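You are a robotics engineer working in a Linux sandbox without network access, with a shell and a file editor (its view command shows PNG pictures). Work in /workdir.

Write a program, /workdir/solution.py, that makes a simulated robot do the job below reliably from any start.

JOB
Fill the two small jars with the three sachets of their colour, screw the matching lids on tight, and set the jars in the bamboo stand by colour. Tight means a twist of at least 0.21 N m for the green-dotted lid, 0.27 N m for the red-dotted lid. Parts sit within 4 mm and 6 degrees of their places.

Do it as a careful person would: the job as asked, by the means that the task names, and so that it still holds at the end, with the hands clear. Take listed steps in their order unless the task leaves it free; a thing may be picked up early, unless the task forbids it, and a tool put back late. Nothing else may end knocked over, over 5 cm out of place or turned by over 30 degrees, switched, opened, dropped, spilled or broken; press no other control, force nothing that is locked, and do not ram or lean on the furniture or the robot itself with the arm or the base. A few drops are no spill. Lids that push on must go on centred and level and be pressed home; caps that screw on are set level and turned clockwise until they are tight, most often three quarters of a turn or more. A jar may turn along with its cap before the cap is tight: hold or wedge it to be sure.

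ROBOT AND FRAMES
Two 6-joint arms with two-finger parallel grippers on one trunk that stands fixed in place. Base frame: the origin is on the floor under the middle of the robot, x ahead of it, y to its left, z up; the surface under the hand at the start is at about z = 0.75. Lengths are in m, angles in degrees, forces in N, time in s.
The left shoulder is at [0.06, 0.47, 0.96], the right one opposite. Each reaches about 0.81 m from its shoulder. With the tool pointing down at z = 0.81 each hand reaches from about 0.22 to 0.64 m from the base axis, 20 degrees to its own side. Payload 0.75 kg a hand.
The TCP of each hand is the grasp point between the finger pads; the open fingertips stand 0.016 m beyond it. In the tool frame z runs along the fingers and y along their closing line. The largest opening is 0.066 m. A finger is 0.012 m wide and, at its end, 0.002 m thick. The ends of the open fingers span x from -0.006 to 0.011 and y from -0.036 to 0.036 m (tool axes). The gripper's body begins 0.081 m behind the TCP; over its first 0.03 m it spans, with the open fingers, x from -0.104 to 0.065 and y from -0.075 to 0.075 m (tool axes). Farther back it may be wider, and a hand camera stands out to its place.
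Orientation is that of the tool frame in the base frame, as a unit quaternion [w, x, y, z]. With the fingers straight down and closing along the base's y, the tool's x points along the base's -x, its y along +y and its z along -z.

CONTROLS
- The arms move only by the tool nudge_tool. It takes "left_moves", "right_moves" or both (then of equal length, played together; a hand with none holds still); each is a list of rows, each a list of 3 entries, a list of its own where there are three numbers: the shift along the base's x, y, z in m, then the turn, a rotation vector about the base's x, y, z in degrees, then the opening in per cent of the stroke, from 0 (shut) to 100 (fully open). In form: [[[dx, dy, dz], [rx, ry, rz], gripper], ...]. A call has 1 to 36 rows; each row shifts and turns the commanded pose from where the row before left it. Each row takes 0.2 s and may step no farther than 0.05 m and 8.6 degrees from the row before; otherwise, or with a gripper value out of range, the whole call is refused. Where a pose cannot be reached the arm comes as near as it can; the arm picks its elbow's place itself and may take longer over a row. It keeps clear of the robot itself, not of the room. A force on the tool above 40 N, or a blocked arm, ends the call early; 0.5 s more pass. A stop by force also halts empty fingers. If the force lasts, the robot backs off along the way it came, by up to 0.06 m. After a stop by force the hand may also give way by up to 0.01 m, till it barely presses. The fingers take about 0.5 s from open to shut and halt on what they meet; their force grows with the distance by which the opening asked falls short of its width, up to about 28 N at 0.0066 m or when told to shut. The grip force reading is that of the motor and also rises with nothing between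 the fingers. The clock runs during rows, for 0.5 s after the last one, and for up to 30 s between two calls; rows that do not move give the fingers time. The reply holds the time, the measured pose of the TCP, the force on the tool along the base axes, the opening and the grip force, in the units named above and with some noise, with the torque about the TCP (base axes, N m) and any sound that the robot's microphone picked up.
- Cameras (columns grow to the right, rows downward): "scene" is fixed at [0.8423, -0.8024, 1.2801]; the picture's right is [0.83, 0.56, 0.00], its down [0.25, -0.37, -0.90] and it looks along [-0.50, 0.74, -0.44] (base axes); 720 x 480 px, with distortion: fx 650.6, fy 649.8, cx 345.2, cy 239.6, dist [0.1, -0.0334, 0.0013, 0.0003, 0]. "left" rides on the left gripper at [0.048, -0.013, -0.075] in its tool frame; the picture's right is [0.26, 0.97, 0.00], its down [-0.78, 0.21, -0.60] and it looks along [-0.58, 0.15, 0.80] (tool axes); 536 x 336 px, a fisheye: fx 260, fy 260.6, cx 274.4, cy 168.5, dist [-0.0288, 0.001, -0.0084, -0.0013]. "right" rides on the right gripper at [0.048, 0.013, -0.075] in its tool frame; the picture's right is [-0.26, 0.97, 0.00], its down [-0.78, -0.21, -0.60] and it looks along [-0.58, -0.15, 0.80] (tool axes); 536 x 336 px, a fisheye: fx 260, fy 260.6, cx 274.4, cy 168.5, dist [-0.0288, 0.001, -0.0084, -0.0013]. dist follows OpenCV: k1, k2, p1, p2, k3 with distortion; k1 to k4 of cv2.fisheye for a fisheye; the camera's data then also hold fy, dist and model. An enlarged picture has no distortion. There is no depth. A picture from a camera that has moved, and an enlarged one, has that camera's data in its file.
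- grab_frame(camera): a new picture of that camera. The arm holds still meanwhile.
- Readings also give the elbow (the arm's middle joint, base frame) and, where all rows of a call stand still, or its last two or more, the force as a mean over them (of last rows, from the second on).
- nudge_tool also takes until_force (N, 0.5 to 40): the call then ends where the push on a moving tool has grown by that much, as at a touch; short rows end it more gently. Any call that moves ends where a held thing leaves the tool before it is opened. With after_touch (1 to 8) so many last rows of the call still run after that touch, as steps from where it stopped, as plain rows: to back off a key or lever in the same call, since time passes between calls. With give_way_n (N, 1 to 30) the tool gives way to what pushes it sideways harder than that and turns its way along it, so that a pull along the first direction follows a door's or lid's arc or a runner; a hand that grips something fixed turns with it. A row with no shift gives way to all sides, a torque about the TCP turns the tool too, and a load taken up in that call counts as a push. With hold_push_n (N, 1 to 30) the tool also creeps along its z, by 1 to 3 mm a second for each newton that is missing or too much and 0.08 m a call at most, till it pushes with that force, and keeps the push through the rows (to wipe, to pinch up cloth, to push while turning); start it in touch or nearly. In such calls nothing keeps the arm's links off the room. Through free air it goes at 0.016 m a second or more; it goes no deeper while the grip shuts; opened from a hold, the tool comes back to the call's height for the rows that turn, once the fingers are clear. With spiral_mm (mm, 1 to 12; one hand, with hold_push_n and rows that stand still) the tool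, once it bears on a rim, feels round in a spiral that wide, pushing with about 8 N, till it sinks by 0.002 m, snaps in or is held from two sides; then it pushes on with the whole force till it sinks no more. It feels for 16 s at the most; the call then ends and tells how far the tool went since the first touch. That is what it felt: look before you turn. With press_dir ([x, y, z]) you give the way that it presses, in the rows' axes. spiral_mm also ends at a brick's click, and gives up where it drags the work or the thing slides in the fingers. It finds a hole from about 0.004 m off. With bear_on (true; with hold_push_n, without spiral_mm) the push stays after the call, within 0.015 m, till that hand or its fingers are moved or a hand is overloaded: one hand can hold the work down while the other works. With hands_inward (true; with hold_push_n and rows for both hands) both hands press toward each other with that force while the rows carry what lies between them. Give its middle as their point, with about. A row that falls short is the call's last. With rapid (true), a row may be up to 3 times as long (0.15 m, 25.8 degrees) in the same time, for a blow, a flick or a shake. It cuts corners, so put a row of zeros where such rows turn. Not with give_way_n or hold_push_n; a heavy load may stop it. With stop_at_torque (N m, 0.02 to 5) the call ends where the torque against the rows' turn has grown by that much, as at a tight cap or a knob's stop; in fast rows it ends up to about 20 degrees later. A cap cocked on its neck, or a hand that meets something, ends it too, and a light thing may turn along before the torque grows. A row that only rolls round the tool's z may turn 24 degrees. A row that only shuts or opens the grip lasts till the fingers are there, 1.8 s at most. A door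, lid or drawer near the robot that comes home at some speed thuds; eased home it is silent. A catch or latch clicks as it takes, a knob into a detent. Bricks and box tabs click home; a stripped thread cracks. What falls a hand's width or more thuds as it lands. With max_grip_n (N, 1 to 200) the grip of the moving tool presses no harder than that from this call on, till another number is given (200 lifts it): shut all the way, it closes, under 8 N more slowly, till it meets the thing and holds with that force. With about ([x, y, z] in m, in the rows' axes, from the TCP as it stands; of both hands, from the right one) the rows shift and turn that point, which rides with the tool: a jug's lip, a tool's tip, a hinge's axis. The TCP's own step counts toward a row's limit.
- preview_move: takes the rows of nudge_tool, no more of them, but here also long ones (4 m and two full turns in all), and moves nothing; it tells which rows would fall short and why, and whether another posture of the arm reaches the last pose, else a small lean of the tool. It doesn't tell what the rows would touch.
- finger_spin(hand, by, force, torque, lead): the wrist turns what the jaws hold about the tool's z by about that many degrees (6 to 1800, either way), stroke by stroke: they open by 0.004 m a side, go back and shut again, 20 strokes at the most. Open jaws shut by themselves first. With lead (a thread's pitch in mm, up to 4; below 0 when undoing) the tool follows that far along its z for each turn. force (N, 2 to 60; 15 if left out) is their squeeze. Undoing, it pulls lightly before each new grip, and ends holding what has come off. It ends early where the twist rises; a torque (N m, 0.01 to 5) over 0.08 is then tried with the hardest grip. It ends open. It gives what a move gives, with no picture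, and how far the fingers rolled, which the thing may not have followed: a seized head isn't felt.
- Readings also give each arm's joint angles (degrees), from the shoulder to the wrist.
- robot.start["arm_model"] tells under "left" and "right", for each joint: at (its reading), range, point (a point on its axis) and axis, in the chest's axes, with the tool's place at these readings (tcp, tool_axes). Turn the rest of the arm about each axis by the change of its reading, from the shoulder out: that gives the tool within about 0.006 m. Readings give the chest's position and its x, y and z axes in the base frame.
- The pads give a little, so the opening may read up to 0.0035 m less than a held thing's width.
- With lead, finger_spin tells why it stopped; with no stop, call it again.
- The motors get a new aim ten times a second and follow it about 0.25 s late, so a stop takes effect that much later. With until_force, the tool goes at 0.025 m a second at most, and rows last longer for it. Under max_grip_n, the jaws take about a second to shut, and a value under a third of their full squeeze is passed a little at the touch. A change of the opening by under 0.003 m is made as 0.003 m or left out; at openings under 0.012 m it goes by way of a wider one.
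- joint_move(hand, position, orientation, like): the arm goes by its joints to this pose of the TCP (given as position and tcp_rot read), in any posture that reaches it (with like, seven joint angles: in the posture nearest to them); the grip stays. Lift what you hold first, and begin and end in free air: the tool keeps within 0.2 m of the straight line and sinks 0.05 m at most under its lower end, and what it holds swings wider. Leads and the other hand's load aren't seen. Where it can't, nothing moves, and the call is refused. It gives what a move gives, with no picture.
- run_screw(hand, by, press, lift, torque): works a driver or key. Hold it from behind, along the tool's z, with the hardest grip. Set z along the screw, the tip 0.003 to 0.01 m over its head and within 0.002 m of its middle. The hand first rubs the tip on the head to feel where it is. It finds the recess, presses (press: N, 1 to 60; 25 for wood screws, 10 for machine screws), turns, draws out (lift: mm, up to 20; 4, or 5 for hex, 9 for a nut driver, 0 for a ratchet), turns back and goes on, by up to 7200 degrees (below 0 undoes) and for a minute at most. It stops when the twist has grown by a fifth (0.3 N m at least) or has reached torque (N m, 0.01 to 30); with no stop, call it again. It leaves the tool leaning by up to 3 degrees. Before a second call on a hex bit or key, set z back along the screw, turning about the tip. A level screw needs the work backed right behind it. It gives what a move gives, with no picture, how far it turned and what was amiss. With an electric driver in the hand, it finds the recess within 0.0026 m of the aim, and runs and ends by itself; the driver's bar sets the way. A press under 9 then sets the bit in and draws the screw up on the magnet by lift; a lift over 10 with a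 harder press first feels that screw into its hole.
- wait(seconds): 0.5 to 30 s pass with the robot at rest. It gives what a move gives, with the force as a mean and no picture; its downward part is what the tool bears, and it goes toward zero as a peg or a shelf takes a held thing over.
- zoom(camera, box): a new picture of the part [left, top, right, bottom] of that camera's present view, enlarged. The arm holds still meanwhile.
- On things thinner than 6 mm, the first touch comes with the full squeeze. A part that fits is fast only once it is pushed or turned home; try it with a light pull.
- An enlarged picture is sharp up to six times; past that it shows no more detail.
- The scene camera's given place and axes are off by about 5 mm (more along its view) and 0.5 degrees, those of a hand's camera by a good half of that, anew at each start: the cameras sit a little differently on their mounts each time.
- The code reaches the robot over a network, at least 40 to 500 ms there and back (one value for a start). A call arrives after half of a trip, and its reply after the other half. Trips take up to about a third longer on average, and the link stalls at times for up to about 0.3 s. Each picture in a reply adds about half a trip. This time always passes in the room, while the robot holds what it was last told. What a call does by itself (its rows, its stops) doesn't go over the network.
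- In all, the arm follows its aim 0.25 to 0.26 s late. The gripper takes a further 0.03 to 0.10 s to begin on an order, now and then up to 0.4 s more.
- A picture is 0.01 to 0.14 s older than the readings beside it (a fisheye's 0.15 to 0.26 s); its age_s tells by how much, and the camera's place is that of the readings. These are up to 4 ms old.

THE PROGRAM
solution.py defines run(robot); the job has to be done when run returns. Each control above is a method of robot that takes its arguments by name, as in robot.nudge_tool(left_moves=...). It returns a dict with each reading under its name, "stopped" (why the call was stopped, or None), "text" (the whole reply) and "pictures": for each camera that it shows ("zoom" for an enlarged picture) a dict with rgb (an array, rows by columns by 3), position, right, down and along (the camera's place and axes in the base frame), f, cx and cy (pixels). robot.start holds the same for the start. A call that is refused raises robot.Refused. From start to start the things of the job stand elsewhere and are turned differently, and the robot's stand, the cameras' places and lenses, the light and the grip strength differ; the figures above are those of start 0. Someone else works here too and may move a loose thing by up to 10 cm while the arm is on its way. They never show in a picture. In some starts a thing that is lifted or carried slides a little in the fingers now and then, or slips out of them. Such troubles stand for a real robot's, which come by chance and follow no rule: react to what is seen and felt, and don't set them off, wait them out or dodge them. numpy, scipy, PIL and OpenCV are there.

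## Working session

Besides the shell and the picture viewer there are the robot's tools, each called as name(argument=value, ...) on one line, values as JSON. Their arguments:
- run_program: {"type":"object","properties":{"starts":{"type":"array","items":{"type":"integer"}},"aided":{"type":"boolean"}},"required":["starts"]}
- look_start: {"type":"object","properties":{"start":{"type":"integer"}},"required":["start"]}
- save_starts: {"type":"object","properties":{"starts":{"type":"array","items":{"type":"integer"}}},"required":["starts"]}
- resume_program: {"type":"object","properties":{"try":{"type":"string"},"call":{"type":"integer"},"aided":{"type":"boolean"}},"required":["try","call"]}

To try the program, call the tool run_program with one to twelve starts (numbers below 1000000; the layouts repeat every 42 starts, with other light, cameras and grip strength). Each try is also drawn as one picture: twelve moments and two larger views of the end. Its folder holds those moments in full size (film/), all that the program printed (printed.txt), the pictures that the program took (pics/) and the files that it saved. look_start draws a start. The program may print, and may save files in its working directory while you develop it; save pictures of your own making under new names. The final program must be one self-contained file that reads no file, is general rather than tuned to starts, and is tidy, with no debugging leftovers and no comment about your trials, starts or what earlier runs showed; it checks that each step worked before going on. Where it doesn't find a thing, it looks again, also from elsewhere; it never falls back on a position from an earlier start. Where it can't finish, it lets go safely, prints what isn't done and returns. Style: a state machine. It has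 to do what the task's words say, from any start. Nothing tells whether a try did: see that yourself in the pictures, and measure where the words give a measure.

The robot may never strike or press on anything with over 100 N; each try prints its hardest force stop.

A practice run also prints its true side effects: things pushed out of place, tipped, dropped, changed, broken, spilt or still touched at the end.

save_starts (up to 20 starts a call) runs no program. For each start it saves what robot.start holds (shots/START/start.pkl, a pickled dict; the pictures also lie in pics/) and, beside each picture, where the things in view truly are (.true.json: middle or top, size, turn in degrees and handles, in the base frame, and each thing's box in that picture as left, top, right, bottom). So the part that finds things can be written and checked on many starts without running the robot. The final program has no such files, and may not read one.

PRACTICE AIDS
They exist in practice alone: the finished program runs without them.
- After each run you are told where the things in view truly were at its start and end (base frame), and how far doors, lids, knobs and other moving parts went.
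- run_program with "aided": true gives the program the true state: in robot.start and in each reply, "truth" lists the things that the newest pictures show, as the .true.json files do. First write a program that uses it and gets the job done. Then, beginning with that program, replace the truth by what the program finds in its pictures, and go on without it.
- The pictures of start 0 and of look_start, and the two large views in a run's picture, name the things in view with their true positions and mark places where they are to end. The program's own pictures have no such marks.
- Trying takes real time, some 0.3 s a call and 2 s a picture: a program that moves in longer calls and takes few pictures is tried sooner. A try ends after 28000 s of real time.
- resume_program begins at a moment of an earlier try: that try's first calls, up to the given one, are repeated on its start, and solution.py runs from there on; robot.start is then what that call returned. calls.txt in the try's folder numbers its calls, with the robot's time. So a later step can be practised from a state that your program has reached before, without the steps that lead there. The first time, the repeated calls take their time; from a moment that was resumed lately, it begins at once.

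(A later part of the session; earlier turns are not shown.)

```bash
cd /workdir && cat src/60_job.py
```

```text
# ---------------------------------------------------------------- the job

class Job:
    """A state machine: each state does one step, checks it and returns the next state."""

    MOST_STEPS, MOST_TROUBLES = 200, 9

    # How far toward the jar's lower wall the first, second and third sachet go, in its mouth and farther down.
    STACKING = ((-0.001, 0.004), (-0.003, 0.001), (-0.0065, -0.007))

    # A sachet goes in corner first. Its way, as (shift along its width, height of its foot, lean in degrees):
    WAY_IN = ((0.003, 0.137, -15), (-0.003, 0.131, -15), (-0.002, 0.124, -12), (0, 0.110, 0))

    def __init__(self, robot):
        self.robot, self.scene = robot, Scene(robot)
        self.plan = Planner(self.scene)
        self.scout = Scout(self.scene, self.plan)
        self.left, self.right = self.scene.arms
        self.jars = list(self.scene.jars.values())
        self.jar = self.sachet = None
        self.tight, self.troubles = set(), 0

    def run(self):
        state = self.survey
        for _ in range(self.MOST_STEPS):
            try:
                state = state()
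            except (Trouble, self.robot.Refused) as trouble:
                print(f"{state.__name__}: {trouble}")
                self.troubles += 1
                self.plan.troubled += [arm.pose for arm in self.scene.arms]
                state = self.recover if self.troubles < self.MOST_TROUBLES else None
            if state is None:
                break
        self.finish()

    # -- what is left to do

    @property
    def lid(self):
        return self.scene.lids[self.jar.colour]

    def sachets_for(self, jar):
        return [sachet for sachet in self.scene.sachets if sachet.colour in (jar.colour, None) and sachet.holder is not jar]

    def unfilled(self):
        return [jar for jar in self.jars if self.sachets_for(jar)]

    def uncapped(self):
        return [jar for jar in self.jars if jar not in self.tight]

    def unplaced(self):
        return [jar for jar in self.jars if jar.holder is not self.scene.stand]

    # -- steps that several states share

    def reach_round(self, arm, thing, tool, distance=0.045):
        """Bring the open fingers round a thing, after a last look at it from close by."""
        expected = thing.at(tool[2, 3] - thing.at(0)[2])
        height = tool[2, 3] - thing.at(0)[2]
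        self.scout.travel(arm, backed(tool, distance))
        require(self.scene.track(arm, thing), f"the {thing.name} isn't where it was")
        tool = shifted(tool, thing.at(height) - expected)
        arm.settle(backed(tool, distance), 1.5 * MM)
        arm.settle(tool)

    def shut_on(self, arm, thing):
        arm.set_grip(0, thing.grip_force)
        require(self.feels(arm, thing), f"the {arm.side} hand hasn't got the {thing.name}")

    @staticmethod
    def feels(arm, thing):
        return -4 * MM < arm.opening - thing.width < 2 * MM

    def check_hold(self, arm, thing):
        require(self.feels(arm, thing) and self.scene.track(arm, thing), f"the {thing.name} has slipped out")
        require(not isinstance(thing, Jar) or self.sits_well(thing), f"the {thing.name} has slid in the fingers")

    @staticmethod
    def sits_well(jar):
        tool = inverse(jar.held)
        return tool[2, 3] < 0.104 and length(tool[:2, 3]) < 0.014 and tilt(tool) > 86 * DEG

    def sticks_out(self, low, high):
        """Whether the right camera sees a sachet in the middle of the held jar's mouth, between two heights."""
        points = grid(np.linspace(-0.011, 0.011, 7), [0], np.linspace(low, high, 9))
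        station = self.jar.pose @ inverse(STATION_TO_JAR)
        return self.scene.colour_share(self.right, self.jar.colour, apply(station, points)) > 0.22

    def let_go(self, arm):
        """Open a hand and back it off the way it points."""
        arm.set_grip(max(arm.opening + 0.012, SACHET_OPENING))
        arm.move(backed(arm.pose, 0.05), touching=True)

    def put_back(self, arm):
        """Set what a hand holds down where it was taken from, and let go."""
        for thing in self.scene.held_by(arm):
            tool = thing.taken_from @ inverse(thing.held)
            if arm.miss(tool) > 0.01:
                over = shifted(tool, Z * (0.055 if isinstance(thing, Sachet) else 0.02))
                self.scout.travel(arm, over)
                arm.settle(over, 1.5 * MM)
            arm.move(shifted(tool, -Z * 3 * MM), speed=0.03, touching=True)
            self.scene.put_down(thing, thing.pose)
        if arm.grip == 0:
            self.let_go(arm)

    def seat(self, thing, entry, depth, play):
        """Lower a held thing through a pose. If it lands on a rim, lift it and try where it's likeliest to fit."""
        right, line = self.right, np.arange(-5, 5.1, 0.5) * MM
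        offsets = grid(line, line, [0])
        odds, fits = np.exp(-(length(offsets) / (2 * MM)) ** 2 / 2), length(offsets[:, None] - offsets) < play
        for _ in range(8):
            right.dip(shifted(entry, offsets[(fits @ odds).argmax()]) @ inverse(thing.held), depth)
            beside = offsets - (thing.at(0) - entry[:3, 3]) * (1, 1, 0)
            self.check_hold(right, thing)
            height, is_level = thing.at(0)[2] - entry[2, 3], tilt(thing.pose) < 4 * DEG
            if height < -3 * MM and is_level:
                return
            odds[length(beside) < play] *= 0.1
            if isinstance(thing, Lid) and not is_level:
                odds[beside @ thing.pose[:3, 2] > 0] *= 0.2
            right.move(shifted(right.pose, Z * (0.012 - height)), touching=True)
            self.check_hold(right, thing)
        raise Trouble(f"the {thing.name} doesn't go into its place")

    def lid_sits_level(self):
        """Measure a lid that has been set on its jar."""
        scene = self.scene
        scene.put(self.lid, self.jar, frame(Z * Jar.LID_SET), scene.ON_NECK)
        if not scene.track(self.right, self.lid) or apart(self.lid.pose, self.jar.pose) > 0.015:
            scene.put_down(self.lid, self.lid.pose)
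            raise Trouble(f"the {self.lid.name} isn't on its jar")
        return tilt(self.lid.pose) < 4 * DEG and self.lid.held[2, 3] < Jar.LID_SET + 5.5 * MM

    # -- states

    def survey(self):
        scene, scout = self.scene, self.scout
        for arm, other, things in ((self.right, self.left, scene.loose[:-1]), (self.left, self.right, [scene.rack])):
            scout.withdraw(other)
            arm.set_grip(STROKE)
            scout.search(arm, things)
            require(any(thing.found for thing in things), f"the {things[0].name} isn't found")
            scout.calibrate(arm, [thing for thing in things if thing.found])
        if not self.plan.table:
            scout.read_colours(self.left)
            scout.search(self.left, scene.loose)
            for thing in scene.loose:
                require(thing.found, f"the {thing.name} isn't found")
            self.plan.table = TableMap(scene, scout.wide_views)
        return self.find_again

    def choose_step(self):
        """Both jars are filled, then both are capped, then both go into the stand."""
        for thing in self.scene.held_by(self.right):
            self.jar = self.scene.jars[thing.colour]
            if isinstance(thing, Lid):
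                return self.steady_jar
            return self.present_jar if thing in self.unfilled() else self.put_jar
        if self.unfilled():
            waiting = [self.scene.jars[sachet.colour] for sachet in self.scene.held_by(self.left)]
            self.jar = self.plan.easiest(waiting or self.unfilled())
        elif self.uncapped():
            self.jar, ready = self.plan.next_to_cap(self.uncapped())
            if ready:
                return self.steady_jar
        elif self.unplaced():
            self.jar = self.plan.next_to_stand(self.unplaced())
        else:
            return self.inspect
        return self.take_jar

    def take_jar(self):
        right, jar = self.right, self.jar
        self.scout.withdraw(self.left)
        right.set_grip(STROKE)
        grips = LEVEL_GRIPS if self.unfilled() else ANY_GRIPS
        if not self.uncapped():
            require(self.scout.check(right, self.scene.stand), "the stand isn't where it was")
            grips = self.plan.grips_for_well(jar, self.plan.room(jar))
        tool, _ = self.plan.side_hold(right, jar.pose, self.plan.room(jar), grips)
        require(tool is not None, f"there is no room to grip the {jar.name}")
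        self.reach_round(right, jar, tool)
        self.shut_on(right, jar)
        self.scene.put_in_hand(jar, right)
        right.move(shifted(right.pose, Z * 0.025), touching=True)
        self.check_hold(right, jar)
        return self.choose_step

    def present_jar(self):
        station = self.plan.station(self.jar)
        self.scout.travel(self.right, station @ STATION_TO_JAR @ inverse(self.jar.held))
        self.check_hold(self.right, self.jar)
        return self.pick_sachet

    def pick_sachet(self):
        left = self.left
        for self.sachet in self.scene.held_by(left):
            return self.insert_sachet
        self.sachet = self.sachets_for(self.jar)[0]
        left.set_grip(SACHET_OPENING)
        require(self.scout.check(left, self.scene.rack), "the rack isn't where it was")
        tool = self.plan.sachet_hold(self.sachet)
        self.scout.travel(left, shifted(tool, Z * 0.04))
        left.settle(shifted(tool, Z * 0.04), 1.5 * MM)
        left.settle(tool)
        self.shut_on(left, self.sachet)
        self.scene.put_in_hand(self.sachet, left)
        left.move(shifted(left.pose, Z * 0.055), touching=True)
        require(self.feels(left, self.sachet), "the sachet hasn't come along")
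        return self.insert_sachet

    def insert_sachet(self):
        left, right, jar, sachet, scene = self.left, self.right, self.jar, self.sachet, self.scene
        in_mouth, farther_down = self.STACKING[3 - len(self.sachets_for(jar))]

        def tool(along, height, lean, aside=in_mouth):
            foot = frame((along, aside, height), rot(Y * lean * DEG))
            return jar.pose @ inverse(STATION_TO_JAR) @ foot @ inverse(sachet.held)

        def is_down_to(height):
            return (inverse(jar.pose) @ sachet.pose)[2, 3] < height + 5 * MM

        self.scout.travel(left, tool(self.plan.jar_view(inverse(sachet.held))[0], 0.165, 0))
        require(self.feels(left, sachet), "the sachet has slipped out")
        self.check_hold(right, jar)
        scene.sight(left, jar)
        for _ in range(3):
            along, _, lean = self.WAY_IN[0]
            left.move(tool(along, 0.168, lean), speed=0.12)
            require(self.feels(left, sachet) and scene.track(right, sachet), "the sachet isn't seen over the jar")
            left.settle(tool(along, 0.15, lean), 1.2 * MM, speed=0.04)
            left.move(*(tool(*point) for point in self.WAY_IN), speed=0.025, touching=True)
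            if is_down_to(self.WAY_IN[-1][1]) and self.sticks_out(0.14, 0.17):
                left.move(tool(0, 0.095, 0, farther_down), tool(0, 0.045, 0, farther_down), speed=0.04, touching=True)
                if is_down_to(0.045):
                    break
            left.move(tool(0, 0.16, 0), touching=True)
            self.check_hold(right, jar)
        else:
            raise Trouble("the sachet doesn't go into the jar")
        require(self.feels(left, sachet), "the sachet has slipped out")
        left.set_grip(0.02)
        clear = tool(0, 0.11, 0, farther_down)
        scene.put(sachet, jar, frame(), scene.FIXED)
        left.move(clear, touching=True)
        return self.sink_sachet

    def sink_sachet(self):
        """A sachet that is wedged in the neck is pushed down with the fingertips."""
        left, jar = self.left, self.jar
        if self.sticks_out(0.126, 0.142):
            over = left.pose
            left.set_grip(0)
            left.move(shifted(over, jar.at(Jar.HEIGHT + 0.008) - over[:3, 3]), over, speed=0.03, touching=True)
            left.set_grip(0.02)
            require(not self.sticks_out(0.126, 0.142), f"a sachet sticks out of the {jar.name}")
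        return self.pick_sachet if self.sachets_for(jar) else self.put_jar

    def put_jar(self):
        """Set the held jar where it is needed next."""
        right, jar, scene = self.right, self.jar, self.scene
        self.scout.withdraw(self.left)
        require(self.feels(right, jar) and scene.track(right, jar), f"the {jar.name} has slipped out")
        place = None
        if not self.uncapped() and self.plan.next_to_stand(self.unplaced()) is jar:
            return self.stand_jar
        if not self.unfilled() and jar in self.uncapped():
            place, _ = self.plan.capping_place(jar)
        if place is None:
            place, _ = self.plan.parking_place(jar)
        require(place is not None, f"there is no room to set the {jar.name} down")
        place = self.hover(place, 0.012)
        self.lower(place)
        scene.put_down(jar, jar.pose)
        self.let_go(right)
        require(scene.sight(right, jar), f"the {jar.name} doesn't stand where it was put")
        return self.choose_step

    def hover(self, place, height):
        """Carry the jar to a height over a place. Gives the place, turned the way the jar faces."""
        right, jar = self.right, self.jar
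        tool, _ = self.plan.side_hold(right, place, self.plan.room(jar), [(0, inverse(jar.held))])
        require(tool is not None, f"there is no room for the hand with the {jar.name}")
        place = tool @ jar.held
        self.scout.travel(right, shifted(tool, Z * (height + 0.01)))
        require(self.feels(right, jar) and self.scene.track(right, jar), f"the {jar.name} has slipped out")
        right.settle(shifted(place, Z * height) @ inverse(jar.held), 1.5 * MM)
        return place

    def lower(self, place, beyond=0.004):
        """Lower the jar till it bears on something. Gives how high over the place that is."""
        self.right.move(shifted(place, -Z * beyond) @ inverse(self.jar.held), speed=0.025, touching=True)
        return self.jar.at(0)[2] - place[2, 3]

    def steady_jar(self):
        left, jar = self.left, self.jar
        self.scout.withdraw(self.right)
        left.set_grip(STROKE)
        tool, _ = self.plan.side_hold(left, jar.pose, self.plan.room(jar), LEVEL_GRIPS)
        require(tool is not None, f"there is no room to steady the {jar.name}")
        self.reach_round(left, jar, tool)
        self.shut_on(left, jar)
        self.scene.loosen(jar, self.scene.STANDING / 20)
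        require(self.scene.sight(left, jar), f"the {jar.name} isn't seen in the hand")
        return self.set_lid if self.lid.holder is self.right else self.pick_lid

    def pick_lid(self):
        """Take the lid from the table, or grip it anew on its jar."""
        right, lid, is_seated = self.right, self.lid, False
        right.set_grip(STROKE)
        if lid.holder:
            self.scout.travel(right, backed(self.plan.wound_back(lid.at(0)) @ LID_GRIP))
            is_seated = self.lid_sits_level()
            tool = self.plan.wound_back(lid.at(0)) @ LID_GRIP
        else:
            require(self.scout.check(right, self.jar, 2), f"the {self.jar.name} isn't seen")
            tool, _ = self.plan.lid_hold(lid, self.scene.solids(right, lid))
            require(tool is not None, f"there is no room to grip the {lid.name}")
        self.reach_round(right, lid, tool, 0.04)
        self.shut_on(right, lid)
        return self.screw_lid if is_seated else self.lift_lid

    def lift_lid(self):
        self.scene.put_in_hand(self.lid, self.right)
        self.right.move(shifted(self.right.pose, Z * 0.03), touching=True)
        self.check_hold(self.right, self.lid)
        return self.set_lid

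    def set_lid(self):
        right, lid = self.right, self.lid
        entry = self.plan.wound_back(self.jar.at(Jar.HEIGHT + 0.5 * MM))
        self.scout.travel(right, shifted(entry, Z * 0.02) @ inverse(lid.held))
        self.check_hold(right, lid)
        self.seat(lid, entry, 0.0105, 1.3 * MM)
        is_askew = tilt(lid.held) < 177 * DEG
        self.scene.put(lid, self.jar, frame(Z * Jar.LID_SET), self.scene.ON_NECK)
        if is_askew:
            self.let_go(right)
        return self.pick_lid if is_askew else self.screw_lid

    def screw_lid(self):
        """Turn the lid stroke by stroke till it is tight. If it gets cocked, undo the stroke and set it anew."""
        right, jar, lid, scene = self.right, self.jar, self.lid, self.scene
        for _ in range(4):
            is_tight = self.twist_stroke(Lid.TIGHT[jar.colour])
            right.send([right.at_rest(right.joints)])
            if not self.lid_sits_level():
                right.follow(right.roll_to(-165 * DEG), touching=True)
                return self.lift_lid
            if is_tight:
                break
            right.set_grip(STROKE)
            right.follow(right.roll_to(-150 * DEG))
            self.shut_on(right, lid)
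        else:
            raise Trouble(f"the {lid.name} doesn't get tight")
        self.tight.add(jar)
        scene.put(lid, jar, frame(Z * Jar.LID_HOME), scene.ON_NECK / 5)
        self.let_go(right)
        scene.loosen(jar, scene.STANDING / 8)
        self.let_go(self.left)
        scene.sight(self.left, jar)
        return self.choose_step

    def twist_stroke(self, needed):
        """Turn the lid as far as the wrist goes, under a light press. Tells whether it has become tight."""
        right, running, twists = self.right, [], []
        command = shifted(right.at_rest(right.joints), -Z * 0.007)
        while right.joints[5] < 155 * DEG:
            free = np.median(running) if len(running) > 2 else 0.09
            step = (3 if twists and twists[-1] > free + 0.07 else 12) * DEG
            command = shifted(command, -Z * 0.0036 * step / (2 * np.pi)) @ turn(Z * step)
            right.send([command])
            twists.append(right.torque[2])
            running += twists[-1:] * bool(twists[-1] < 0.17)
            if any(len(twists) >= count and min(twists[-count:]) > free + needed + spare for count, spare in ((2, 0.12), (5, 0.05))):
                return True
        return False

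    def stand_jar(self):
        right, jar, scene = self.right, self.jar, self.scene
        place = self.hover(scene.stand.well(jar.colour), 0.03)
        for _ in self.scout.look_round(self.left, place[:3, 3] + Z * 0.05, 3):
            if scene.shown(self.left, scene.stand)[1] > 0.3 and scene.track(self.left, scene.stand) and scene.sight(self.left, jar):
                break
        require(not scene.stand.is_missed, "the stand isn't where it was")
        place = frame(scene.stand.well(jar.colour)[:3, 3], place[:3, :3])
        self.seat(jar, shifted(place, Z * 0.016), 0.007, 1.8 * MM)
        self.lower(place)
        scene.put(jar, scene.stand, inverse(scene.stand.pose) @ place, np.r_[MM, MM, 0.3 * MM, 0.2 * DEG, 0.2 * DEG, 0.2])
        self.let_go(right)
        require(scene.sight(right, jar), f"the {jar.name} doesn't stand in its well")
        return self.choose_step

    def inspect(self):
        """A last look at both jars."""
        scene = self.scene
        self.scout.withdraw(self.left)
        for jar in self.jars:
            scene.loosen(jar, scene.STANDING / 20)
            if not (self.scout.check(self.right, scene.lids[jar.colour])
                    and apart(jar.pose, scene.stand.well(jar.colour)) < 6 * MM):
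                scene.put_down(jar, jar.pose)
                raise Trouble(f"the {jar.name} has left its well")
        return None

    def recover(self):
        """See what the hands still hold. After several troubles put it down and calibrate the arms anew."""
        scene, starts_afresh = self.scene, self.troubles % 5 == 0
        for arm in scene.arms:
            for thing in scene.held_by(arm):
                if abs(arm.opening / thing.width - 0.9) > 0.3 or not (thing is self.sachet or scene.track(arm, thing)):
                    scene.put_down(thing, thing.pose)
                    thing.is_missed = True
            if starts_afresh or all(thing is self.jar and not self.sits_well(thing) for thing in scene.held_by(arm)):
                self.put_back(arm)
            if starts_afresh:
                self.scout.forget_calibration(arm)
        if not scene.held_by(self.right):
            for thing in scene.loose:
                thing.is_missed = not thing.holder
        return self.survey if starts_afresh or not self.plan.table else self.find_again

    def find_again(self):
        """Search with the empty hands for whatever has been missed."""
        scene = self.scene
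        self.scout.withdraw(self.left)
        for arm in (self.right, self.left):
            missed = [thing for thing in scene.loose if thing.is_missed and not thing.holder]
            if missed and not scene.held_by(arm):
                self.scout.search(arm, missed)
                self.scout.withdraw(arm)
        for thing in scene.loose:
            if thing.is_missed and not thing.holder:
                require(scene.held_by(self.right), f"the {thing.name} isn't found")
                self.put_back(self.right)
                return self.recover
        for sachet in scene.sachets:
            if not sachet.holder:
                require(self.scout.finds_in_pocket(self.left, sachet), "a sachet is lost")
        return self.choose_step

    def finish(self):
        """Put down whatever is still held, take the hands away and tell what isn't done."""
        for arm, step in itertools.product(self.scene.arms, (self.put_back, self.scout.withdraw)):
            try:
                step(arm)
            except (Trouble, self.robot.Refused) as trouble:
                print(f"finish: {trouble}")
        for jars, what in ((self.unfilled(), "filled"), (self.uncapped(), "capped"), (self.unplaced(), "in the stand")):
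            for jar in jars:
                print(f"Not done: the {jar.name} isn't {what}.")


def run(robot):
    Job(robot).run()
```

```bash
cd /workdir && cat src/00_base.py src/20_arm.py
```

```text
"""Fill two jars with tea sachets, screw their lids on tight and set them in the bamboo stand.

The right hand carries the jars and turns the lids. The left hand brings the sachets and steadies each
jar while its lid is turned. The things are found with the hand cameras, and the same sightings correct
the arms' readings. Lengths are in metres, angles in radians and poses are 4 x 4 matrices.
"""
import functools
import heapq
import itertools

import cv2
import numpy as np
from scipy.spatial import ConvexHull

DEG = np.pi / 180
MM = 0.001
X, Y, Z = np.eye(3)
COLOURS = ("green", "red")
TABLE = 0.75
STROKE = 0.066


class Trouble(Exception):
    """A step did not work out."""


def require(condition, complaint):
    if not condition:
        raise Trouble(complaint)


# ---------------------------------------------------------------- geometry

def length(v):
    return np.linalg.norm(v, axis=-1)


def unit(v):
    return v / np.maximum(length(v), 1e-12)[..., None]


def rot(vector):
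    return cv2.Rodrigues(np.asarray(vector, float))[0]


def rotvec(matrix):
    skew = np.array([matrix[2, 1] - matrix[1, 2], matrix[0, 2] - matrix[2, 0], matrix[1, 0] - matrix[0, 1]]) / 2
    angle = np.arctan2(length(skew), (np.trace(matrix) - 1) / 2)
    return unit(skew) * angle if angle < 3 else cv2.Rodrigues(np.ascontiguousarray(matrix))[0].ravel()


def frame(position=(0, 0, 0), axes=np.eye(3)):
    pose = np.eye(4)
    pose[:3, :3], pose[:3, 3] = axes, position
    return pose


def turn(vector):
    return frame(axes=rot(vector))


def twist(six):
    return frame(six[:3], rot(six[3:]))


def inverse(pose):
    return frame(-pose[:3, :3].T @ pose[:3, 3], pose[:3, :3].T)


def apply(pose, points):
    return np.asarray(points) @ pose[:3, :3].T + pose[:3, 3]


def shifted(pose, shift):
    return frame(pose[:3, 3] + shift, pose[:3, :3])


def difference(to, start):
    """Shift and turn, along the base axes, that lead from one pose to another."""
    return np.r_[to[:3, 3] - start[:3, 3], rotvec(to[:3, :3] @ start[:3, :3].T)]


def stepped(pose, step):
    return frame(pose[:3, 3] + step[:3], rot(step[3:]) @ pose[:3, :3])


def adjoint(pose):
    """The matrix that carries a small shift and turn out of the frame at this pose."""
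    matrix = np.kron(np.eye(2), pose[:3, :3])
    matrix[:3, 3:] = np.cross(pose[:3, 3], pose[:3, :3].T).T
    return matrix


def eased(count):
    """Shares of a way, in steps that are shorter at both ends."""
    shares = np.arange(1, count + 1) / count
    return shares - 0.4 * np.sin(2 * np.pi * shares) / (2 * np.pi)


def wrap(angle, period=2 * np.pi):
    return (angle + period / 2) % period - period / 2


def heading(vector):
    return np.arctan2(vector[1], vector[0])


def level(angle):
    return np.array([np.cos(angle), np.sin(angle), 0])


def tilt(pose):
    return np.arccos(np.clip(pose[2, 2], -1, 1))


def apart(pose, other):
    """The distance between two poses as seen from above."""
    return length(pose[:2, 3] - other[:2, 3])


def on_table(xy, yaw=0.0):
    return frame((xy[0], xy[1], TABLE), rot(Z * yaw))


def tool_axes(yaw, pitch=0.0):
    """Fingers down and the camera facing yaw, then swung up that way by pitch."""
    return rot(Z * yaw) @ rot(-Y * pitch) @ np.diag([-1.0, 1, -1])


def backed(tool, distance=0.045):
    return tool @ frame(-Z * distance)


def ring(count):
    angles = (np.arange(count) + 0.5) * 2 * np.pi / count
    return np.stack([np.cos(angles), np.sin(angles), np.zeros(count)], 1)


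def grid(*lines):
    return np.array(list(itertools.product(*lines)), float)


def box(low, high):
    return grid(*zip(low, high))


def block(size, at=np.zeros(3)):
    return box((-0.5, -0.5, 0), (0.5, 0.5, 1)) * size + at


def cylinder(radius, height):
    return np.concatenate([ring(16) * radius * 1.02 + Z * z for z in (0, height)])


class Body:
    """A shape made of convex parts, each given by its corners. With a pose it makes a solid."""

    def __init__(self, *parts):
        self.planes, points = [], []
        for corners in parts:
            hull = ConvexHull(corners)
            self.planes.append(np.unique(hull.equations.round(5), axis=0))
            for face in hull.simplices:
                for a, b in itertools.combinations(corners[np.sort(face)], 2):
                    points.append(np.linspace(a, b, min(int(length(a - b) / 0.02), 12) + 2))
        self.points = np.unique(np.concatenate(points).round(4), axis=0)
        self.middle = (self.points.min(0) + self.points.max(0)) / 2
        self.radius = length(self.points - self.middle).max()

    def distance(self, points):
        return np.min([(points @ planes[:, :3].T + planes[:, 3]).max(-1) for planes in self.planes], axis=0)

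    def hides(self, eye, points):
        """Which of the points lie behind it as seen from the eye. What is right by the eye is its own mount."""
        hidden, nearest = np.zeros(len(points), bool), 0.025 / length(points - eye)
        for planes in self.planes:
            rates = (points - eye) @ planes[:, :3].T + 1e-12
            shares = -(planes[:, :3] @ eye + planes[:, 3]) / rates
            enter, leave = np.where(rates < 0, shares, -9).max(1), np.where(rates > 0, shares, 9).min(1)
            hidden |= (nearest < enter) & (enter < np.minimum(leave, 0.99))
        return hidden


def gap(solid, other, enough=0.05):
    """The distance between two solids, roughly so beyond enough."""
    (body, pose), (other_body, other_pose) = solid, other
    relative = inverse(other_pose) @ pose
    rough = other_body.distance(apply(relative, body.middle)) - body.radius
    if rough > enough:
        return rough
    return min(other_body.distance(apply(relative, body.points)).min(),
               body.distance(apply(inverse(relative), other_body.points)).min())


# ---------------------------------------------------------------- choosing among options

UNFIT = 1000.0


def crowding(margin):
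    """The cost of a margin: none from 25 mm up, and prohibitive under 2 mm."""
    return max(0.025 / margin - 1, 0.0) if margin > 2 * MM else UNFIT


def cheapest(options, costs):
    """The option with the least sum of costs, and that sum. costs(option) yields them one by one."""
    queue = [(0.0, number, costs(option), option) for number, option in enumerate(options)]
    while queue and queue[0][0] < UNFIT:
        total, number, rest, option = heapq.heappop(queue)
        cost = next(rest, None)
        if cost is None:
            return option, total
        heapq.heappush(queue, (total + cost, number, rest, option))
    return None, UNFIT


# ---------------------------------------------------------------- arms

@functools.lru_cache(maxsize=None)
def hand_body(opening_mm):
    """Fingers, rail, cameras, motor and wrist, in the tool's frame."""
    half = opening_mm / 2
    finger = np.concatenate([grid((-2, 8), (half, half + 2), [17]), grid((-22, 28), (half + 4, half + 22), (-40, -68))])
    parts = (finger, finger * (1, -1, 1), box((-30, -75, -95), (35, 75, -68)), box((35, -30, -92), (65, 30, -72)),
             box((-110, -24, -135), (17, 24, -92)), box((-35, -35, -230), (35, 35, -95)))
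    return Body(*(part * MM for part in parts))


class Arm:
    """One arm with its camera. Its poses are true ones: the readings, corrected by its calibration."""

    LOW = np.array([-172, -101, 4, -172, -102, -172]) * DEG
    HIGH = np.array([172, 68, 175, 172, 123, 172]) * DEG
    LEAST_STEP = np.array([0.05, 0.05, 0.07, 0.15, 0.12, 0.25]) * DEG
    FOREARM = Body(box((-0.02, -0.04, -0.04), (0.3, 0.04, 0.04)))
    holder = None

    def __init__(self, robot, side, pair):
        self.robot, self.side, self.pair = robot, side, pair
        model = robot.start["arm_model"][side]
        points, chest = np.array(model["point"]), np.array(robot.start["chest position"])
        self.shoulder = chest + points[1]
        self.upper, self.fore, self.hand = length(np.diff([*points[1::2], model["tcp"]], axis=0))
        self.crank = np.arccos((points[3] - points[1])[2] / self.upper) - model["at"][1] * DEG
        self.signs = np.array([1, 1, 1, 1, 1, 1] if side == "right" else [-1, 1, 1, -1, 1, -1])
        self.lens = Picture(robot.start["pictures"][side])
        self.mount = inverse(frame(chest + model["tcp"], np.array(model["tool_axes"]).T)) @ self.lens.pose
        self.errors, self.slots = np.zeros(12), None
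        self.grip = 100.0
        self.lag = np.zeros((6, 2))
        self.lag_doubt = np.array([np.diag([0, slack * DEG]) ** 2 for slack in (0.05, 0.2, 0.1, 0.05, 0.08, 0.05)])
        self._read(robot.start)
        self._restart(self._lead(self.joints, 0))

    # -- kinematics

    def links(self, q):
        """The poses of the forearm and of the tool at these joint angles."""
        waist = rot(Z * q[0])
        elbow = self.shoulder + waist @ rot(Y * (q[1] + self.crank)) @ Z * self.upper
        forearm = waist @ rot(Y * (q[1] + q[2] - np.pi / 2))
        hand = forearm @ rot(X * q[3]) @ rot(Y * q[4]) @ rot(X * q[5])
        tcp = elbow + forearm[:, 0] * self.fore + hand[:, 0] * self.hand
        return frame(elbow, forearm), frame(tcp, hand @ rot(Y * np.pi / 2))

    def forward(self, q):
        return self.links(q)[1]

    def solve(self, tool, near=None):
        """The joint angles for a tool pose, stretched toward it if it is too far."""
        to_wrist = tool[:3, 3] - tool[:3, 2] * self.hand - self.shoulder
        span, upper, fore = length(to_wrist), self.upper, self.fore
        lift = np.arccos(np.clip((upper ** 2 + span ** 2 - fore ** 2) / (2 * upper * span), -1, 1))
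        bend = np.arccos(np.clip((span ** 2 - upper ** 2 - fore ** 2) / (2 * upper * fore), -1, 1))
        q = np.zeros(6)
        q[:3] = heading(to_wrist), np.arctan2(length(to_wrist[:2]), to_wrist[2]) - lift - self.crank, bend + self.crank
        m = (rot(Z * q[0]) @ rot(Y * (q[1] + q[2] - np.pi / 2))).T @ tool[:3, :3] @ rot(-Y * np.pi / 2)
        q[3:] = np.arctan2(m[1, 0], -m[2, 0]), np.arccos(np.clip(m[0, 0], -1, 1)), np.arctan2(m[0, 1], m[0, 2])
        if np.abs(wrap(q - (0 if near is None else near)))[[3, 5]] @ (2, 1) > 1.5 * np.pi:
            q[3:] = wrap(q[3] + np.pi), -q[4], wrap(q[5] + np.pi)
        return q if near is None else near + wrap(q - near)

    def tool_at(self, q):
        return self.forward(q + self.errors[:6])

    def camera_at(self, q):
        return self.tool_at(q) @ self.mount @ twist(self.errors[6:])

    def joints_for(self, tool, near=None):
        return self.solve(tool, near) - self.errors[:6]

    def bearing(self, point):
        return heading(point - self.shoulder)

    def strain(self, q):
        """The cost of coming near the arm's full stretch or a joint's limit."""
        stretch = (self.upper + self.fore) * (1 - np.cos((q[2] - self.crank) / 2))
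        return crowding(stretch) + crowding(0.3 * min((q - self.LOW).min(), (self.HIGH - q).min()))

    def wobble(self, tool):
        """The cost of working where the arm follows small moves badly: stretched out or with an awkward wrist."""
        q = self.joints_for(tool)
        return ((max(0, 72 * DEG - q[2] + self.crank) / (12 * DEG)) ** 2 + min(8, crowding(0.07 * abs(q[4])))
                + min(3, max(0, abs(q[3]) / (8 * DEG) - 9)))

    def solids(self, q, opening=None):
        forearm, tool = self.links(q + self.errors[:6])
        return [(hand_body(round((self.opening if opening is None else opening) / MM)), tool), (self.FOREARM, forearm)]

    # -- readings

    @property
    def pose(self):
        return self.tool_at(self.joints)

    @property
    def opening(self):
        return self.reading[self.side + "_opening"]

    @property
    def torque(self):
        return np.array(self.reading[self.side + "_wrist_torque"])

    def _read(self, reply):
        self.reading = reply
        w, *v = reply[self.side + "_tcp_rot"]
        tool = frame(reply[self.side + "_position"], rot(unit(np.array(v)) * 2 * np.arctan2(length(v), w)))
        angles = np.delete(reply[self.side + "_joint angles"], 2) * DEG * self.signs
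        self.joints = self.solve(tool, angles) if abs(angles[4]) > 10 * DEG and angles[2] > 25 * DEG else angles

    # -- motion

    def _lead(self, q, ways):
        """How far the command must lead each joint: against its weight, and against friction on its way."""
        upper, fore, hand = np.sin(q[1] + self.crank), np.sin(q[1] + q[2]), np.sin(q[1] + q[2] + q[4])
        sag = np.array([0, 1.04 * upper + 0.71 * fore + 0.4 * hand, 0.05 * fore + 0.32 * hand, 0, 0.24 * hand, 0])
        slack = np.array([0.16, 0.86 + 0.45 * upper, 0.4 + 0.11 * upper, 0.08, 0.22, 0.15])
        return (ways * slack - sag) * DEG + self.lag[:, 0] + ways * self.lag[:, 1]

    def _learn_lag(self, moved, ways, misses):
        """Correct the lead of each joint that was to move by how far it has missed its goal."""
        self.lag_doubt[:, 0, 0] += (0.04 * DEG) ** 2 + (0.003 * length(moved)) ** 2
        for j in np.flatnonzero(ways):
            h = np.array([1, ways[j]])
            gain = self.lag_doubt[j] @ h / (h @ self.lag_doubt[j] @ h + (0.12 * DEG) ** 2)
            self.lag[j] += gain * np.clip(misses[j], -DEG, DEG)
            self.lag_doubt[j] -= np.outer(gain, h @ self.lag_doubt[j])

    def _restart(self, lead):
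        """At the start and after a stop the command begins anew from about where the tool is."""
        self.lag[:, 0] = 0
        self.lag_doubt[:, 0, 0] += (0.3 * DEG) ** 2
        self.command = self.forward(self.joints + lead)

    def send(self, poses, **options):
        """Command poses as they are."""
        rows = []
        for pose in poses:
            step = difference(pose, self.command)
            count = int(max(length(step[:3]) / 0.049, length(step[3:]) / (8.4 * DEG))) + 1
            shift, spin = np.round(step[:3] / count, 4), np.round(step[3:] / count / DEG, 1)
            rows += [[shift.tolist(), spin.tolist(), self.grip]] * count
            self.command = stepped(self.command, np.r_[shift, spin * DEG] * count)
        for first in range(0, len(rows), 36):
            reply = self.robot.nudge_tool(**{self.side + "_moves": rows[first:first + 36]}, **options)
            for arm in self.pair:
                arm._read(reply)
            short = [name for name in reply if "out of reach" in name]
            if reply["stopped"] or short:
                self._restart(0 if reply["stopped"] else self._lead(self.joints, 0))
                raise Trouble(f"the {self.side} arm was stopped: {reply['stopped'] or reply[short[0]]}")

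    def at_rest(self, q):
        """The command that just bears the arm's weight, so that it doesn't creep on."""
        return self.forward(q + self._lead(q, 0))

    def follow(self, path, touching=False):
        """Lead the arm through a list of joint angles, one a row, making up for the joints' lag."""
        before = q = self.joints
        ways, poses = np.zeros(6), []
        for goal in path + path[-1:] * 2:
            moving = np.abs(goal - q) > self.LEAST_STEP
            ways, q = np.where(moving, np.sign(goal - q), ways), np.where(moving, goal, q)
            poses.append(self.forward(q + self._lead(q, ways)))
        self.send(poses + [self.at_rest(q)])
        if not touching:
            self._learn_lag(q - before, ways, q - self.joints)

    def line(self, q, goal, speed=0.15):
        """Joint angles, one a row, that take the tool straight to a pose."""
        start, path = self.tool_at(q), [q]
        step = difference(goal, start)
        for share in eased(int(1.4 * max(length(step[:3]) / (0.2 * speed), length(step[3:]) / (7 * DEG))) + 1):
            ahead = self.joints_for(stepped(start, step * share), path[-1])
            path += list(np.linspace(path[-1], ahead, int(np.abs(ahead - path[-1]).max() / (10 * DEG)) + 2)[1:])
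        return path[1:]

    def arc(self, q, goal):
        """Joint angles, one a row, that take the tool to a pose by turning all joints evenly."""
        change = self.joints_for(goal) - q
        count = int(np.abs(change * [2, 2, 1.5, 1, 1, 0.8]).max() / (5 * DEG)) + 1
        return [q + change * share for share in eased(count)]

    def roll_to(self, angle):
        """Joint angles, one a row, that turn the last joint alone."""
        change = np.eye(6)[5] * (angle - self.joints[5])
        return [self.joints + change * share for share in eased(int(abs(change[5]) / (6 * DEG)) + 1)]

    def move(self, *goals, speed=0.06, touching=False):
        path = [self.joints]
        for goal in goals:
            path += self.line(path[-1], goal, speed)
        self.follow(path[1:], touching)

    def miss(self, goal):
        step = difference(goal, self.pose)
        return max(length(step[:3]), 0.1 * length(step[3:]))

    def settle(self, goal, within=MM, speed=0.06):
        """Go straight to a pose through free air and trim till it is met that nearly."""
        if self.miss(goal) > 4 * MM:
            self.move(goal, speed=speed)
        for _ in range(8):
            if self.miss(goal) < within:
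                return
            self.follow([self.joints + 0.9 * (self.joints_for(goal, self.joints) - self.joints)])
        require(self.miss(goal) < within + 2 * MM, f"the {self.side} hand doesn't get to its aim")

    def dip(self, entry, depth):
        """Go down through a pose by the shoulder alone, since the other joints would stray as they set off."""
        goal = self.joints_for(entry, self.joints)
        shoulder = np.eye(6)[1]
        per_metre = shoulder / length(entry[:2, 3] - self.shoulder[:2])
        self.settle(self.tool_at(goal - per_metre * 0.008), 2 * MM)
        for within in np.linspace(0.3, 0.9, 13) * MM:
            errors = (goal - self.joints) * (1 - shoulder)
            if apart(self.tool_at(goal - errors), entry) < within:
                break
            self.follow([self.joints + 0.9 * errors])
        way = (goal - self.joints) * shoulder + per_metre * depth
        self.follow([self.joints + way * share for share in eased(6)], touching=True)

    def set_grip(self, width, force=200):
        self.grip = float(np.clip(100 * width / STROKE, 0, 100))
        self.send([self.command] * 3, max_grip_n=force)

    # -- camera

    def _picture(self, data):
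        picture = Picture(data)
        self.joints = picture.joints = self.solve(picture.pose @ inverse(self.mount), self.joints)
        picture.pose = self.camera_at(self.joints)
        return picture

    def look(self):
        return self._picture(self.robot.grab_frame(camera=self.side)["pictures"][self.side])

    def zoom(self, points):
        """An enlarged picture of these points, as far as the camera has them in view."""
        self.lens.pose = self.camera_at(self.joints)
        pixels = np.clip(self.lens.pixels(points), 0, self.lens.size)
        half = np.clip(np.ptp(pixels, axis=0).max() / 2 + 6, 40, 160)
        middle = np.clip((pixels.min(0) + pixels.max(0)) / 2, half, self.lens.size - half)
        corners = np.clip(np.r_[middle - half, middle + half], 0, np.tile(self.lens.size, 2))
        return self._picture(self.robot.zoom(camera=self.side, box=corners.tolist())["pictures"]["zoom"])
```

```bash
cd /workdir && cat src/10_picture.py src/30_things.py
```

```text
# ---------------------------------------------------------------- pictures

class Picture:
    """An image with its lens and with the camera's pose in the base frame."""

    def __init__(self, data):
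        self.rgb = np.asarray(data["rgb"], np.float32)
        self.size = np.array(self.rgb.shape[1::-1])
        self.focal = np.array([data["f"], data.get("fy", data["f"])])
        self.centre = np.array([data["cx"], data["cy"]])
        self.fisheye = data["dist"] if data.get("model") == "fisheye" else None
        u, _, v = np.linalg.svd(np.array([data["right"], data["down"], data["along"]], float).T)
        self.pose = frame(data["position"], u @ v)
        self.joints = None
        self._maps = {}

    @property
    def eye(self):
        return self.pose[:3, 3]

    def _radius(self, angle):
        """How far from the picture's centre a ray at this angle falls, in focal lengths."""
        if self.fisheye is None:
            return np.tan(angle)
        return angle * np.polyval([*self.fisheye[::-1], 1], angle ** 2)

    def pixels(self, points):
        local = (np.asarray(points) - self.eye) @ self.pose[:3, :3]
        aside = length(local[..., :2]) + 1e-12
        radius = self._radius(np.minimum(np.arctan2(aside, local[..., 2]), 1.4))
        return local[..., :2] * (radius / aside)[..., None] * self.focal + self.centre

    def on_plane(self, pixel, height):
        """Where the ray through a pixel meets the level plane at this height above the table."""
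        aside = (pixel - self.centre) / self.focal
        angles = np.linspace(0, 1.4, 300)
        angle = np.interp(length(aside), self._radius(angles), angles)
        ray = self.pose[:3, :3] @ np.r_[unit(aside) * np.sin(angle), np.cos(angle)]
        return self.eye + ray * (TABLE + height - self.eye[2]) / min(ray[2], -0.02)

    def contains(self, pixels, margin=4):
        return np.all((pixels >= margin) & (pixels <= self.size - 1 - margin), axis=-1)

    def map(self, kind):
        """How much each pixel looks like a kind of surface, from 0 to 1."""
        if kind not in self._maps:
            red, green, blue = np.moveaxis(np.log(cv2.GaussianBlur(self.rgb, (0, 0), 0.9) + 10), -1, 0)
            if kind == "red":
                value = (red - green - np.maximum(green - blue, 0) - 0.1) / 0.5
            elif kind == "green":
                value = (np.minimum(green - red, green - blue) - 0.03) / 0.3
            elif kind == "brown":
                table = (green - blue > 0.1) & (np.abs(red - green - 0.12) < 0.1) & (np.log(120) < red) & (red < np.log(255))
                hue = red - green - 0.35 * (green - blue)
                value = (hue - np.median(np.append(hue[table], 0)) - 0.03) / 0.08
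            elif kind == "vivid":
                value = np.maximum(np.ptp([red, green, blue], axis=0) / 0.3 - 1, (np.maximum(red, green) - np.log(220)) / 0.15)
            else:
                value = (np.log(105) - np.maximum(red, np.maximum(green, blue))) / 0.5
            self._maps[kind] = np.clip(value, 0, 1).astype(np.float32)
        return self._maps[kind]

    def sample(self, kind, pixels):
        image = self.rgb if kind == "rgb" else self.map(kind)
        flat = np.asarray(pixels, np.float32).reshape(-1, 2)
        values = cv2.remap(image, np.resize(flat, (-(-len(flat) // 512), 512, 2)), None, cv2.INTER_LINEAR)
        return values.reshape((-1,) + image.shape[2:])[:len(flat)].reshape(np.shape(pixels)[:-1] + image.shape[2:])

    def patches(self, kind, height, least=25):
        """Where the larger patches of a kind of surface lie, if they are at this height and near the robot."""
        _, _, stats, middles = cv2.connectedComponentsWithStats((self.map(kind) > 0.5).astype(np.uint8))
        points = [self.on_plane(middle, height) for middle in middles[1:][stats[1:, cv2.CC_STAT_AREA] >= least]]
        return [point for point in points if 0.15 < point[0] < 0.85 and abs(point[1]) < 0.8]

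    def edges(self, kind, pixels, normals, reach):
        """Where a surface ends along each normal, to a fraction of a pixel, and whether it plainly does."""
        steps = np.arange(-reach - 3, reach + 4.0)
        p = self.sample(kind, pixels[:, None] + normals[:, None] * steps[:, None])
        drop = p[:, :-6] + p[:, 1:-5] + p[:, 2:-4] - p[:, 4:-2] - p[:, 5:-1] - p[:, 6:]
        best = (drop * (1 - 0.3 * (steps[3:-3] / reach) ** 2)).argmax(1)
        found = pixels + normals * steps[3:-3][best, None]
        colours = self.sample("rgb", found[:, None] + normals[:, None] * np.linspace(-4, 4, 17)[:, None])
        near, far = colours[:, :3].mean(1), colours[:, -3:].mean(1)
        share = np.einsum("ijk,ik->ij", colours - far[:, None], near - far) / (length(near - far)[:, None] ** 2 + 1)
        found += normals * (np.clip(share, 0, 1).sum(1) * 0.5 - 4.25)[:, None]
        return found, (drop.max(1) > 0.75) & self.contains(found)

    def match(self, thing, pose, reach, plane=(X, Y)):
        """Slide a thing's outline in a plane round a pose. Gives the best score, up to 1, and its pose."""
        step = max(MM, reach / 10)
        line = np.arange(-reach, reach + step / 2, step)
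        shifts = (grid(line, line) @ np.array(plane))[:, None]
        scores = [np.zeros((len(shifts), 1))]
        for kind, points, outward in thing.outline(apply(inverse(pose), self.eye)):
            if len(points):
                inside, outside = (self.sample(kind, self.pixels(apply(pose, (points + outward * off)[::2]) + shifts))
                                   for off in (-1.2 * step, 1.2 * step))
                scores.append(inside - outside)
        scores = np.concatenate(scores, 1).mean(1)
        return scores.max(), shifted(pose, shifts[scores.argmax(), 0])


class Sighting:
    """A thing's pose fitted to its edges in one picture. cover is the share of them that fit."""

    def __init__(self, picture, thing, pose, in_view, reaches=(10, 5, 3)):
        self.picture, self.pose, self.cover = picture, pose, 0.0
        prior = 1 / np.where(thing.unseen, 1e-4, [0.01, 0.01, 0.01, 0.05, 0.05, 0.1]) ** 2
        for reach in reaches:
            points, found, normals, total = self._edges(thing, in_view, reach)
            if len(points) < 14:
                self.cover = 0.0
                return
            start = self.pose

            def misses(step):
                return np.sum((picture.pixels(apply(start @ twist(step), points)) - found) * normals, 1)

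            step, scale = np.zeros(6), max(reach / 5, 0.4 * thing.roughness)
            for looseness in (4, 3, 2, 1, 1, 1, 1):
                miss = misses(step)
                slopes = np.stack([(misses(step + d) - miss) / 1e-5 for d in np.eye(6) * 1e-5], 1)
                weights = 1 / (scale ** 2 + (miss / looseness) ** 2)
                self.information = slopes.T @ (slopes * weights[:, None]) + np.diag(prior)
                drift = difference(inverse(pose) @ start @ twist(step), frame())
                step -= np.linalg.solve(self.information, slopes.T @ (miss * weights) + prior * drift)
            self.pose = start @ twist(step)
            self.cover = np.sum(np.abs(misses(step)) < thing.roughness) / total

    def _edges(self, thing, in_view, reach):
        picture, rows, total = self.picture, [np.zeros((0, 7))], 0
        for kind, points, outward in thing.outline(apply(inverse(self.pose), picture.eye)):
            if len(points) < 3:
                continue
            pixels = picture.pixels(apply(self.pose, points))
            away = picture.pixels(apply(self.pose, points + outward * MM)) - pixels
            ahead, behind = np.roll(pixels, -1, 0) - pixels, pixels - np.roll(pixels, 1, 0)
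            lengths = length([ahead, behind])
            along = np.where((lengths[0] < lengths[1])[:, None], ahead, behind)
            along = np.where((lengths.max(0) < 1.3 * lengths.min(0))[:, None], ahead + behind, along)
            normals = unit(along[:, ::-1] * [1, -1])
            normals *= np.sign(np.sum(normals * away, 1))[:, None]
            found, plain = picture.edges(kind, pixels, normals, reach)
            visible = in_view(apply(self.pose, points))
            rows.append(np.concatenate([points, found, normals], 1)[plain & visible])
            total += visible.sum()
        rows = np.concatenate(rows)
        return rows[:, :3], rows[:, 3:5], rows[:, 5:], total


# ---------------------------------------------------------------- things

class Thing:
    """Something whose pose is kept in the frame of its holder: a hand, another thing or (None) the room.

    Its own frame has the origin in the middle of its foot. outline(eye) lists, for an eye in that frame,
    (kind of surface, points on that surface's edge, directions that lead off the surface).
    guesses(picture) lists poses on the table where a picture may show it. roughness is how many pixels its
    edges stray from the outline, vagueness by how many degrees its lean is misread from the side and from
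    above, and unseen marks the shifts and turns that its outline doesn't tell.
    """

    body = width = None
    is_round, grip_force, eye_level = False, 200, 0.02
    least_cover, roughness, vagueness = 0.6, 1.2, (0, 0)

    def __init__(self, name, colour=None):
        self.name, self.colour = name, colour
        self.holder = self.anchor = self.errors = self.slots = self.taken_from = None
        self.is_missed = True

    @property
    def unseen(self):
        return 0, 0, 0, 0, 0, self.is_round

    @property
    def found(self):
        return all(link.anchor is not None for link in self.chain if isinstance(link, Thing))

    @property
    def held(self):
        """Its pose in its holder's frame."""
        return self.anchor @ twist(self.errors)

    @property
    def pose(self):
        return self.holder.pose @ self.held if self.holder else self.held

    @property
    def chain(self):
        """Itself, its holder, that one's holder and so on."""
        links = [self]
        while links[-1].holder:
            links.append(links[-1].holder)
        return links

    def at(self, height):
        return apply(self.pose, Z * height)

    def misreading(self, eye):
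        """The covariance of the errors in lean and distance that its fitted outline has as a whole."""
        ray, lever = eye - Z * self.eye_level, adjoint(frame(Z * self.eye_level))[:, 3:5]
        slide = np.r_[ray * 0.6, 0, 0, 0]
        lean = np.interp(unit(ray)[2] ** 2, (0, 1), self.vagueness) * DEG
        return lean ** 2 * (lever @ lever.T + np.outer(slide, slide))


def box_rim(size, eye):
    """Points and outward directions on the silhouette of a flat box that is seen from above."""
    points, outward, half = [], [], np.array(size) / 2
    for out, along, count in ((X, Y, 24), (Y, X, 40), (-X, Y, 24), (-Y, X, 40)):
        middle = out * half + Z * (0 if (eye - out * half) @ out > 0 else size[2])
        points.append(middle + np.outer(np.linspace(-0.92, 0.92, count), along * half))
        outward.append(np.tile(out, (count, 1)))
    return np.concatenate(points), np.concatenate(outward)


class Lid(Thing):
    RADIUS, HEIGHT, DOT_RADIUS, DOT_HEIGHT = 0.030, 0.016, 0.015, 0.0155
    TIGHT = {"green": 0.21, "red": 0.27}
    body, width = Body(cylinder(RADIUS, HEIGHT)), 2 * RADIUS
    is_round, vagueness = True, (0.1, 0.1)

    def outline(self, eye):
        return [(self.colour, ring(72) * self.DOT_RADIUS + Z * self.DOT_HEIGHT, ring(72))]

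    def guesses(self, picture):
        return [on_table(point) for point in picture.patches(self.colour, self.DOT_HEIGHT)]


class Jar(Thing):
    RADIUS, HEIGHT, BAND = 0.0291, 0.134, (0.0627, 0.0907)
    LID_SET, LID_HOME = 0.126, 0.1215
    body, width = Body(cylinder(RADIUS, HEIGHT)), 2 * RADIUS
    is_round, least_cover, vagueness, eye_level = True, 0.4, (0.2, 1.2), np.mean(BAND)

    def outline(self, eye):
        """The near half of its coloured band. From low down the far half shows behind the lower edge."""
        (low, high), facing = self.BAND, heading(eye)
        half = np.arccos(min(1, self.RADIUS / max(length(eye[:2]), 1e-6)))
        arc = np.array([level(facing + angle) for angle in np.linspace(-0.9, 0.9, 40) * half]) * self.RADIUS
        rims = [(high, Z)] + [(low, -Z)] * bool(eye[2] > low + 4 * MM)
        points, outward = [arc + Z * height for height, _ in rims], [np.tile(way, (40, 1)) for _, way in rims]
        for side in (level(facing - half), level(facing + half)):
            points.append(side * self.RADIUS + np.outer(np.linspace(low + 3 * MM, high - 3 * MM, 12), Z))
            outward.append(np.tile(side, (12, 1)))
        return [(self.colour, np.concatenate(points), np.concatenate(outward))]

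    def guesses(self, picture):
        points = picture.patches(self.colour, np.mean(self.BAND), 60)
        return [on_table(point + level(heading(point - picture.eye)) * 0.015) for point in points]


class Stand(Thing):
    SIZE, WELLS = (0.176, 0.084, 0.024), {"green": X * -0.047, "red": X * 0.047}
    FELT, LIP = (0.0259, 0.0062), (0.0318, 0.0242)
    body, least_cover, vagueness = Body(block(SIZE)), 0.52, (0.25, 0.25)

    def well(self, colour):
        return self.pose @ frame(self.WELLS[colour] + Z * self.FELT[1])

    def outline(self, eye):
        """In each well the edge of the felt and the part of the lip that hides it."""
        parts = []
        for colour, centre in self.WELLS.items():
            points, outward = [], []
            for (radius, height), (other_radius, other_height) in ((self.FELT, self.LIP), (self.LIP, self.FELT)):
                edge = centre + ring(60) * radius + Z * height
                crossing = eye + (edge - eye) * (other_height - eye[2]) / (height - eye[2])
                seen = length((crossing - centre)[:, :2]) < other_radius - MM
                points.append(edge[seen])
                outward.append(ring(60)[seen])
            parts.append((colour, np.concatenate(points), np.concatenate(outward)))
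        return parts

    def guesses(self, picture):
        pairs = itertools.product(*(picture.patches(colour, 0.015) for colour in COLOURS))
        return [on_table((green + red) / 2, heading(red - green)) for green, red in pairs
                if 0.075 < length(red - green) < 0.115]


class Rack(Thing):
    PLATE, POCKET = (0.172, 0.084, 0.006), (0.048, 0.018, 0.05)
    PLACES = grid((-0.056, 0, 0.056), (-0.022, 0.022), [0])
    body, vagueness = Body(block(PLATE), block((0.16, 0.062, POCKET[2]))), (0.4, 0.4)

    def outline(self, eye):
        """The rim of its plate, as far as the pockets leave it in view."""
        points, outward = box_rim(self.PLATE, eye)
        seen = ~Rack.pockets().hides(eye, points + outward * MM)
        return [("brown", points[seen], outward[seen])]

    @staticmethod
    @functools.lru_cache(maxsize=None)
    def pockets():
        return Body(*(block(np.add(Rack.POCKET, 3 * MM), place) for place in Rack.PLACES))

    def guesses(self, picture):
        return [on_table(point, yaw) for point in picture.patches("brown", 0.025, 600)
                for yaw in np.arange(-np.pi, 0, 7.5 * DEG)]


class Sachet(Thing):
    SIZE = (0.036, 0.007, 0.120)
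    body, width, grip_force = Body(block(SIZE)), SIZE[1], 8
    least_cover, roughness, unseen = 0.55, 3.0, (0, 1, 0, 1, 0, 1)

    def outline(self, eye):
        """Its long edges below the fingers, and the line where its glossy print begins above the grey seam."""
        heights = np.linspace(0.015, 0.085, 20)
        edge = np.outer(np.interp(heights, (0.015, 0.033), (0.0172, 0.0164)), X) + np.outer(heights, Z)
        foot = np.outer(np.linspace(-0.014, 0.014, 20), X) + Z * 0.0127
        return [(self.colour, np.concatenate([edge, edge * (-1, 1, 1)]), np.repeat([X, -X], 20, axis=0)),
                ("vivid", foot, np.tile(-Z, (20, 1)))]


class Fingertips(Thing):
    EDGES = np.array([[(7.8, 1.75, 16.8), (11.1, 8.65, 0.8), (1, 0, 0.3)],
                      [(-2.0, 0, 16.6), (7.8, 0, 16.8), (0, 0, 1)],
                      [(-2.0, 0, 16.6), (-7.6, 1.55, 0.6), (-1, 0, 0)]])

    def outline(self, eye):
        shares = np.linspace(0.15, 0.85, 12)[:, None]
        return [("dark", ((start + (end - start) * shares) * MM + Y * self.holder.opening / 2) * mirror,
                 np.tile(off, (12, 1))) for mirror in ((1, 1, 1), (1, -1, 1)) for start, end, off in self.EDGES]
```

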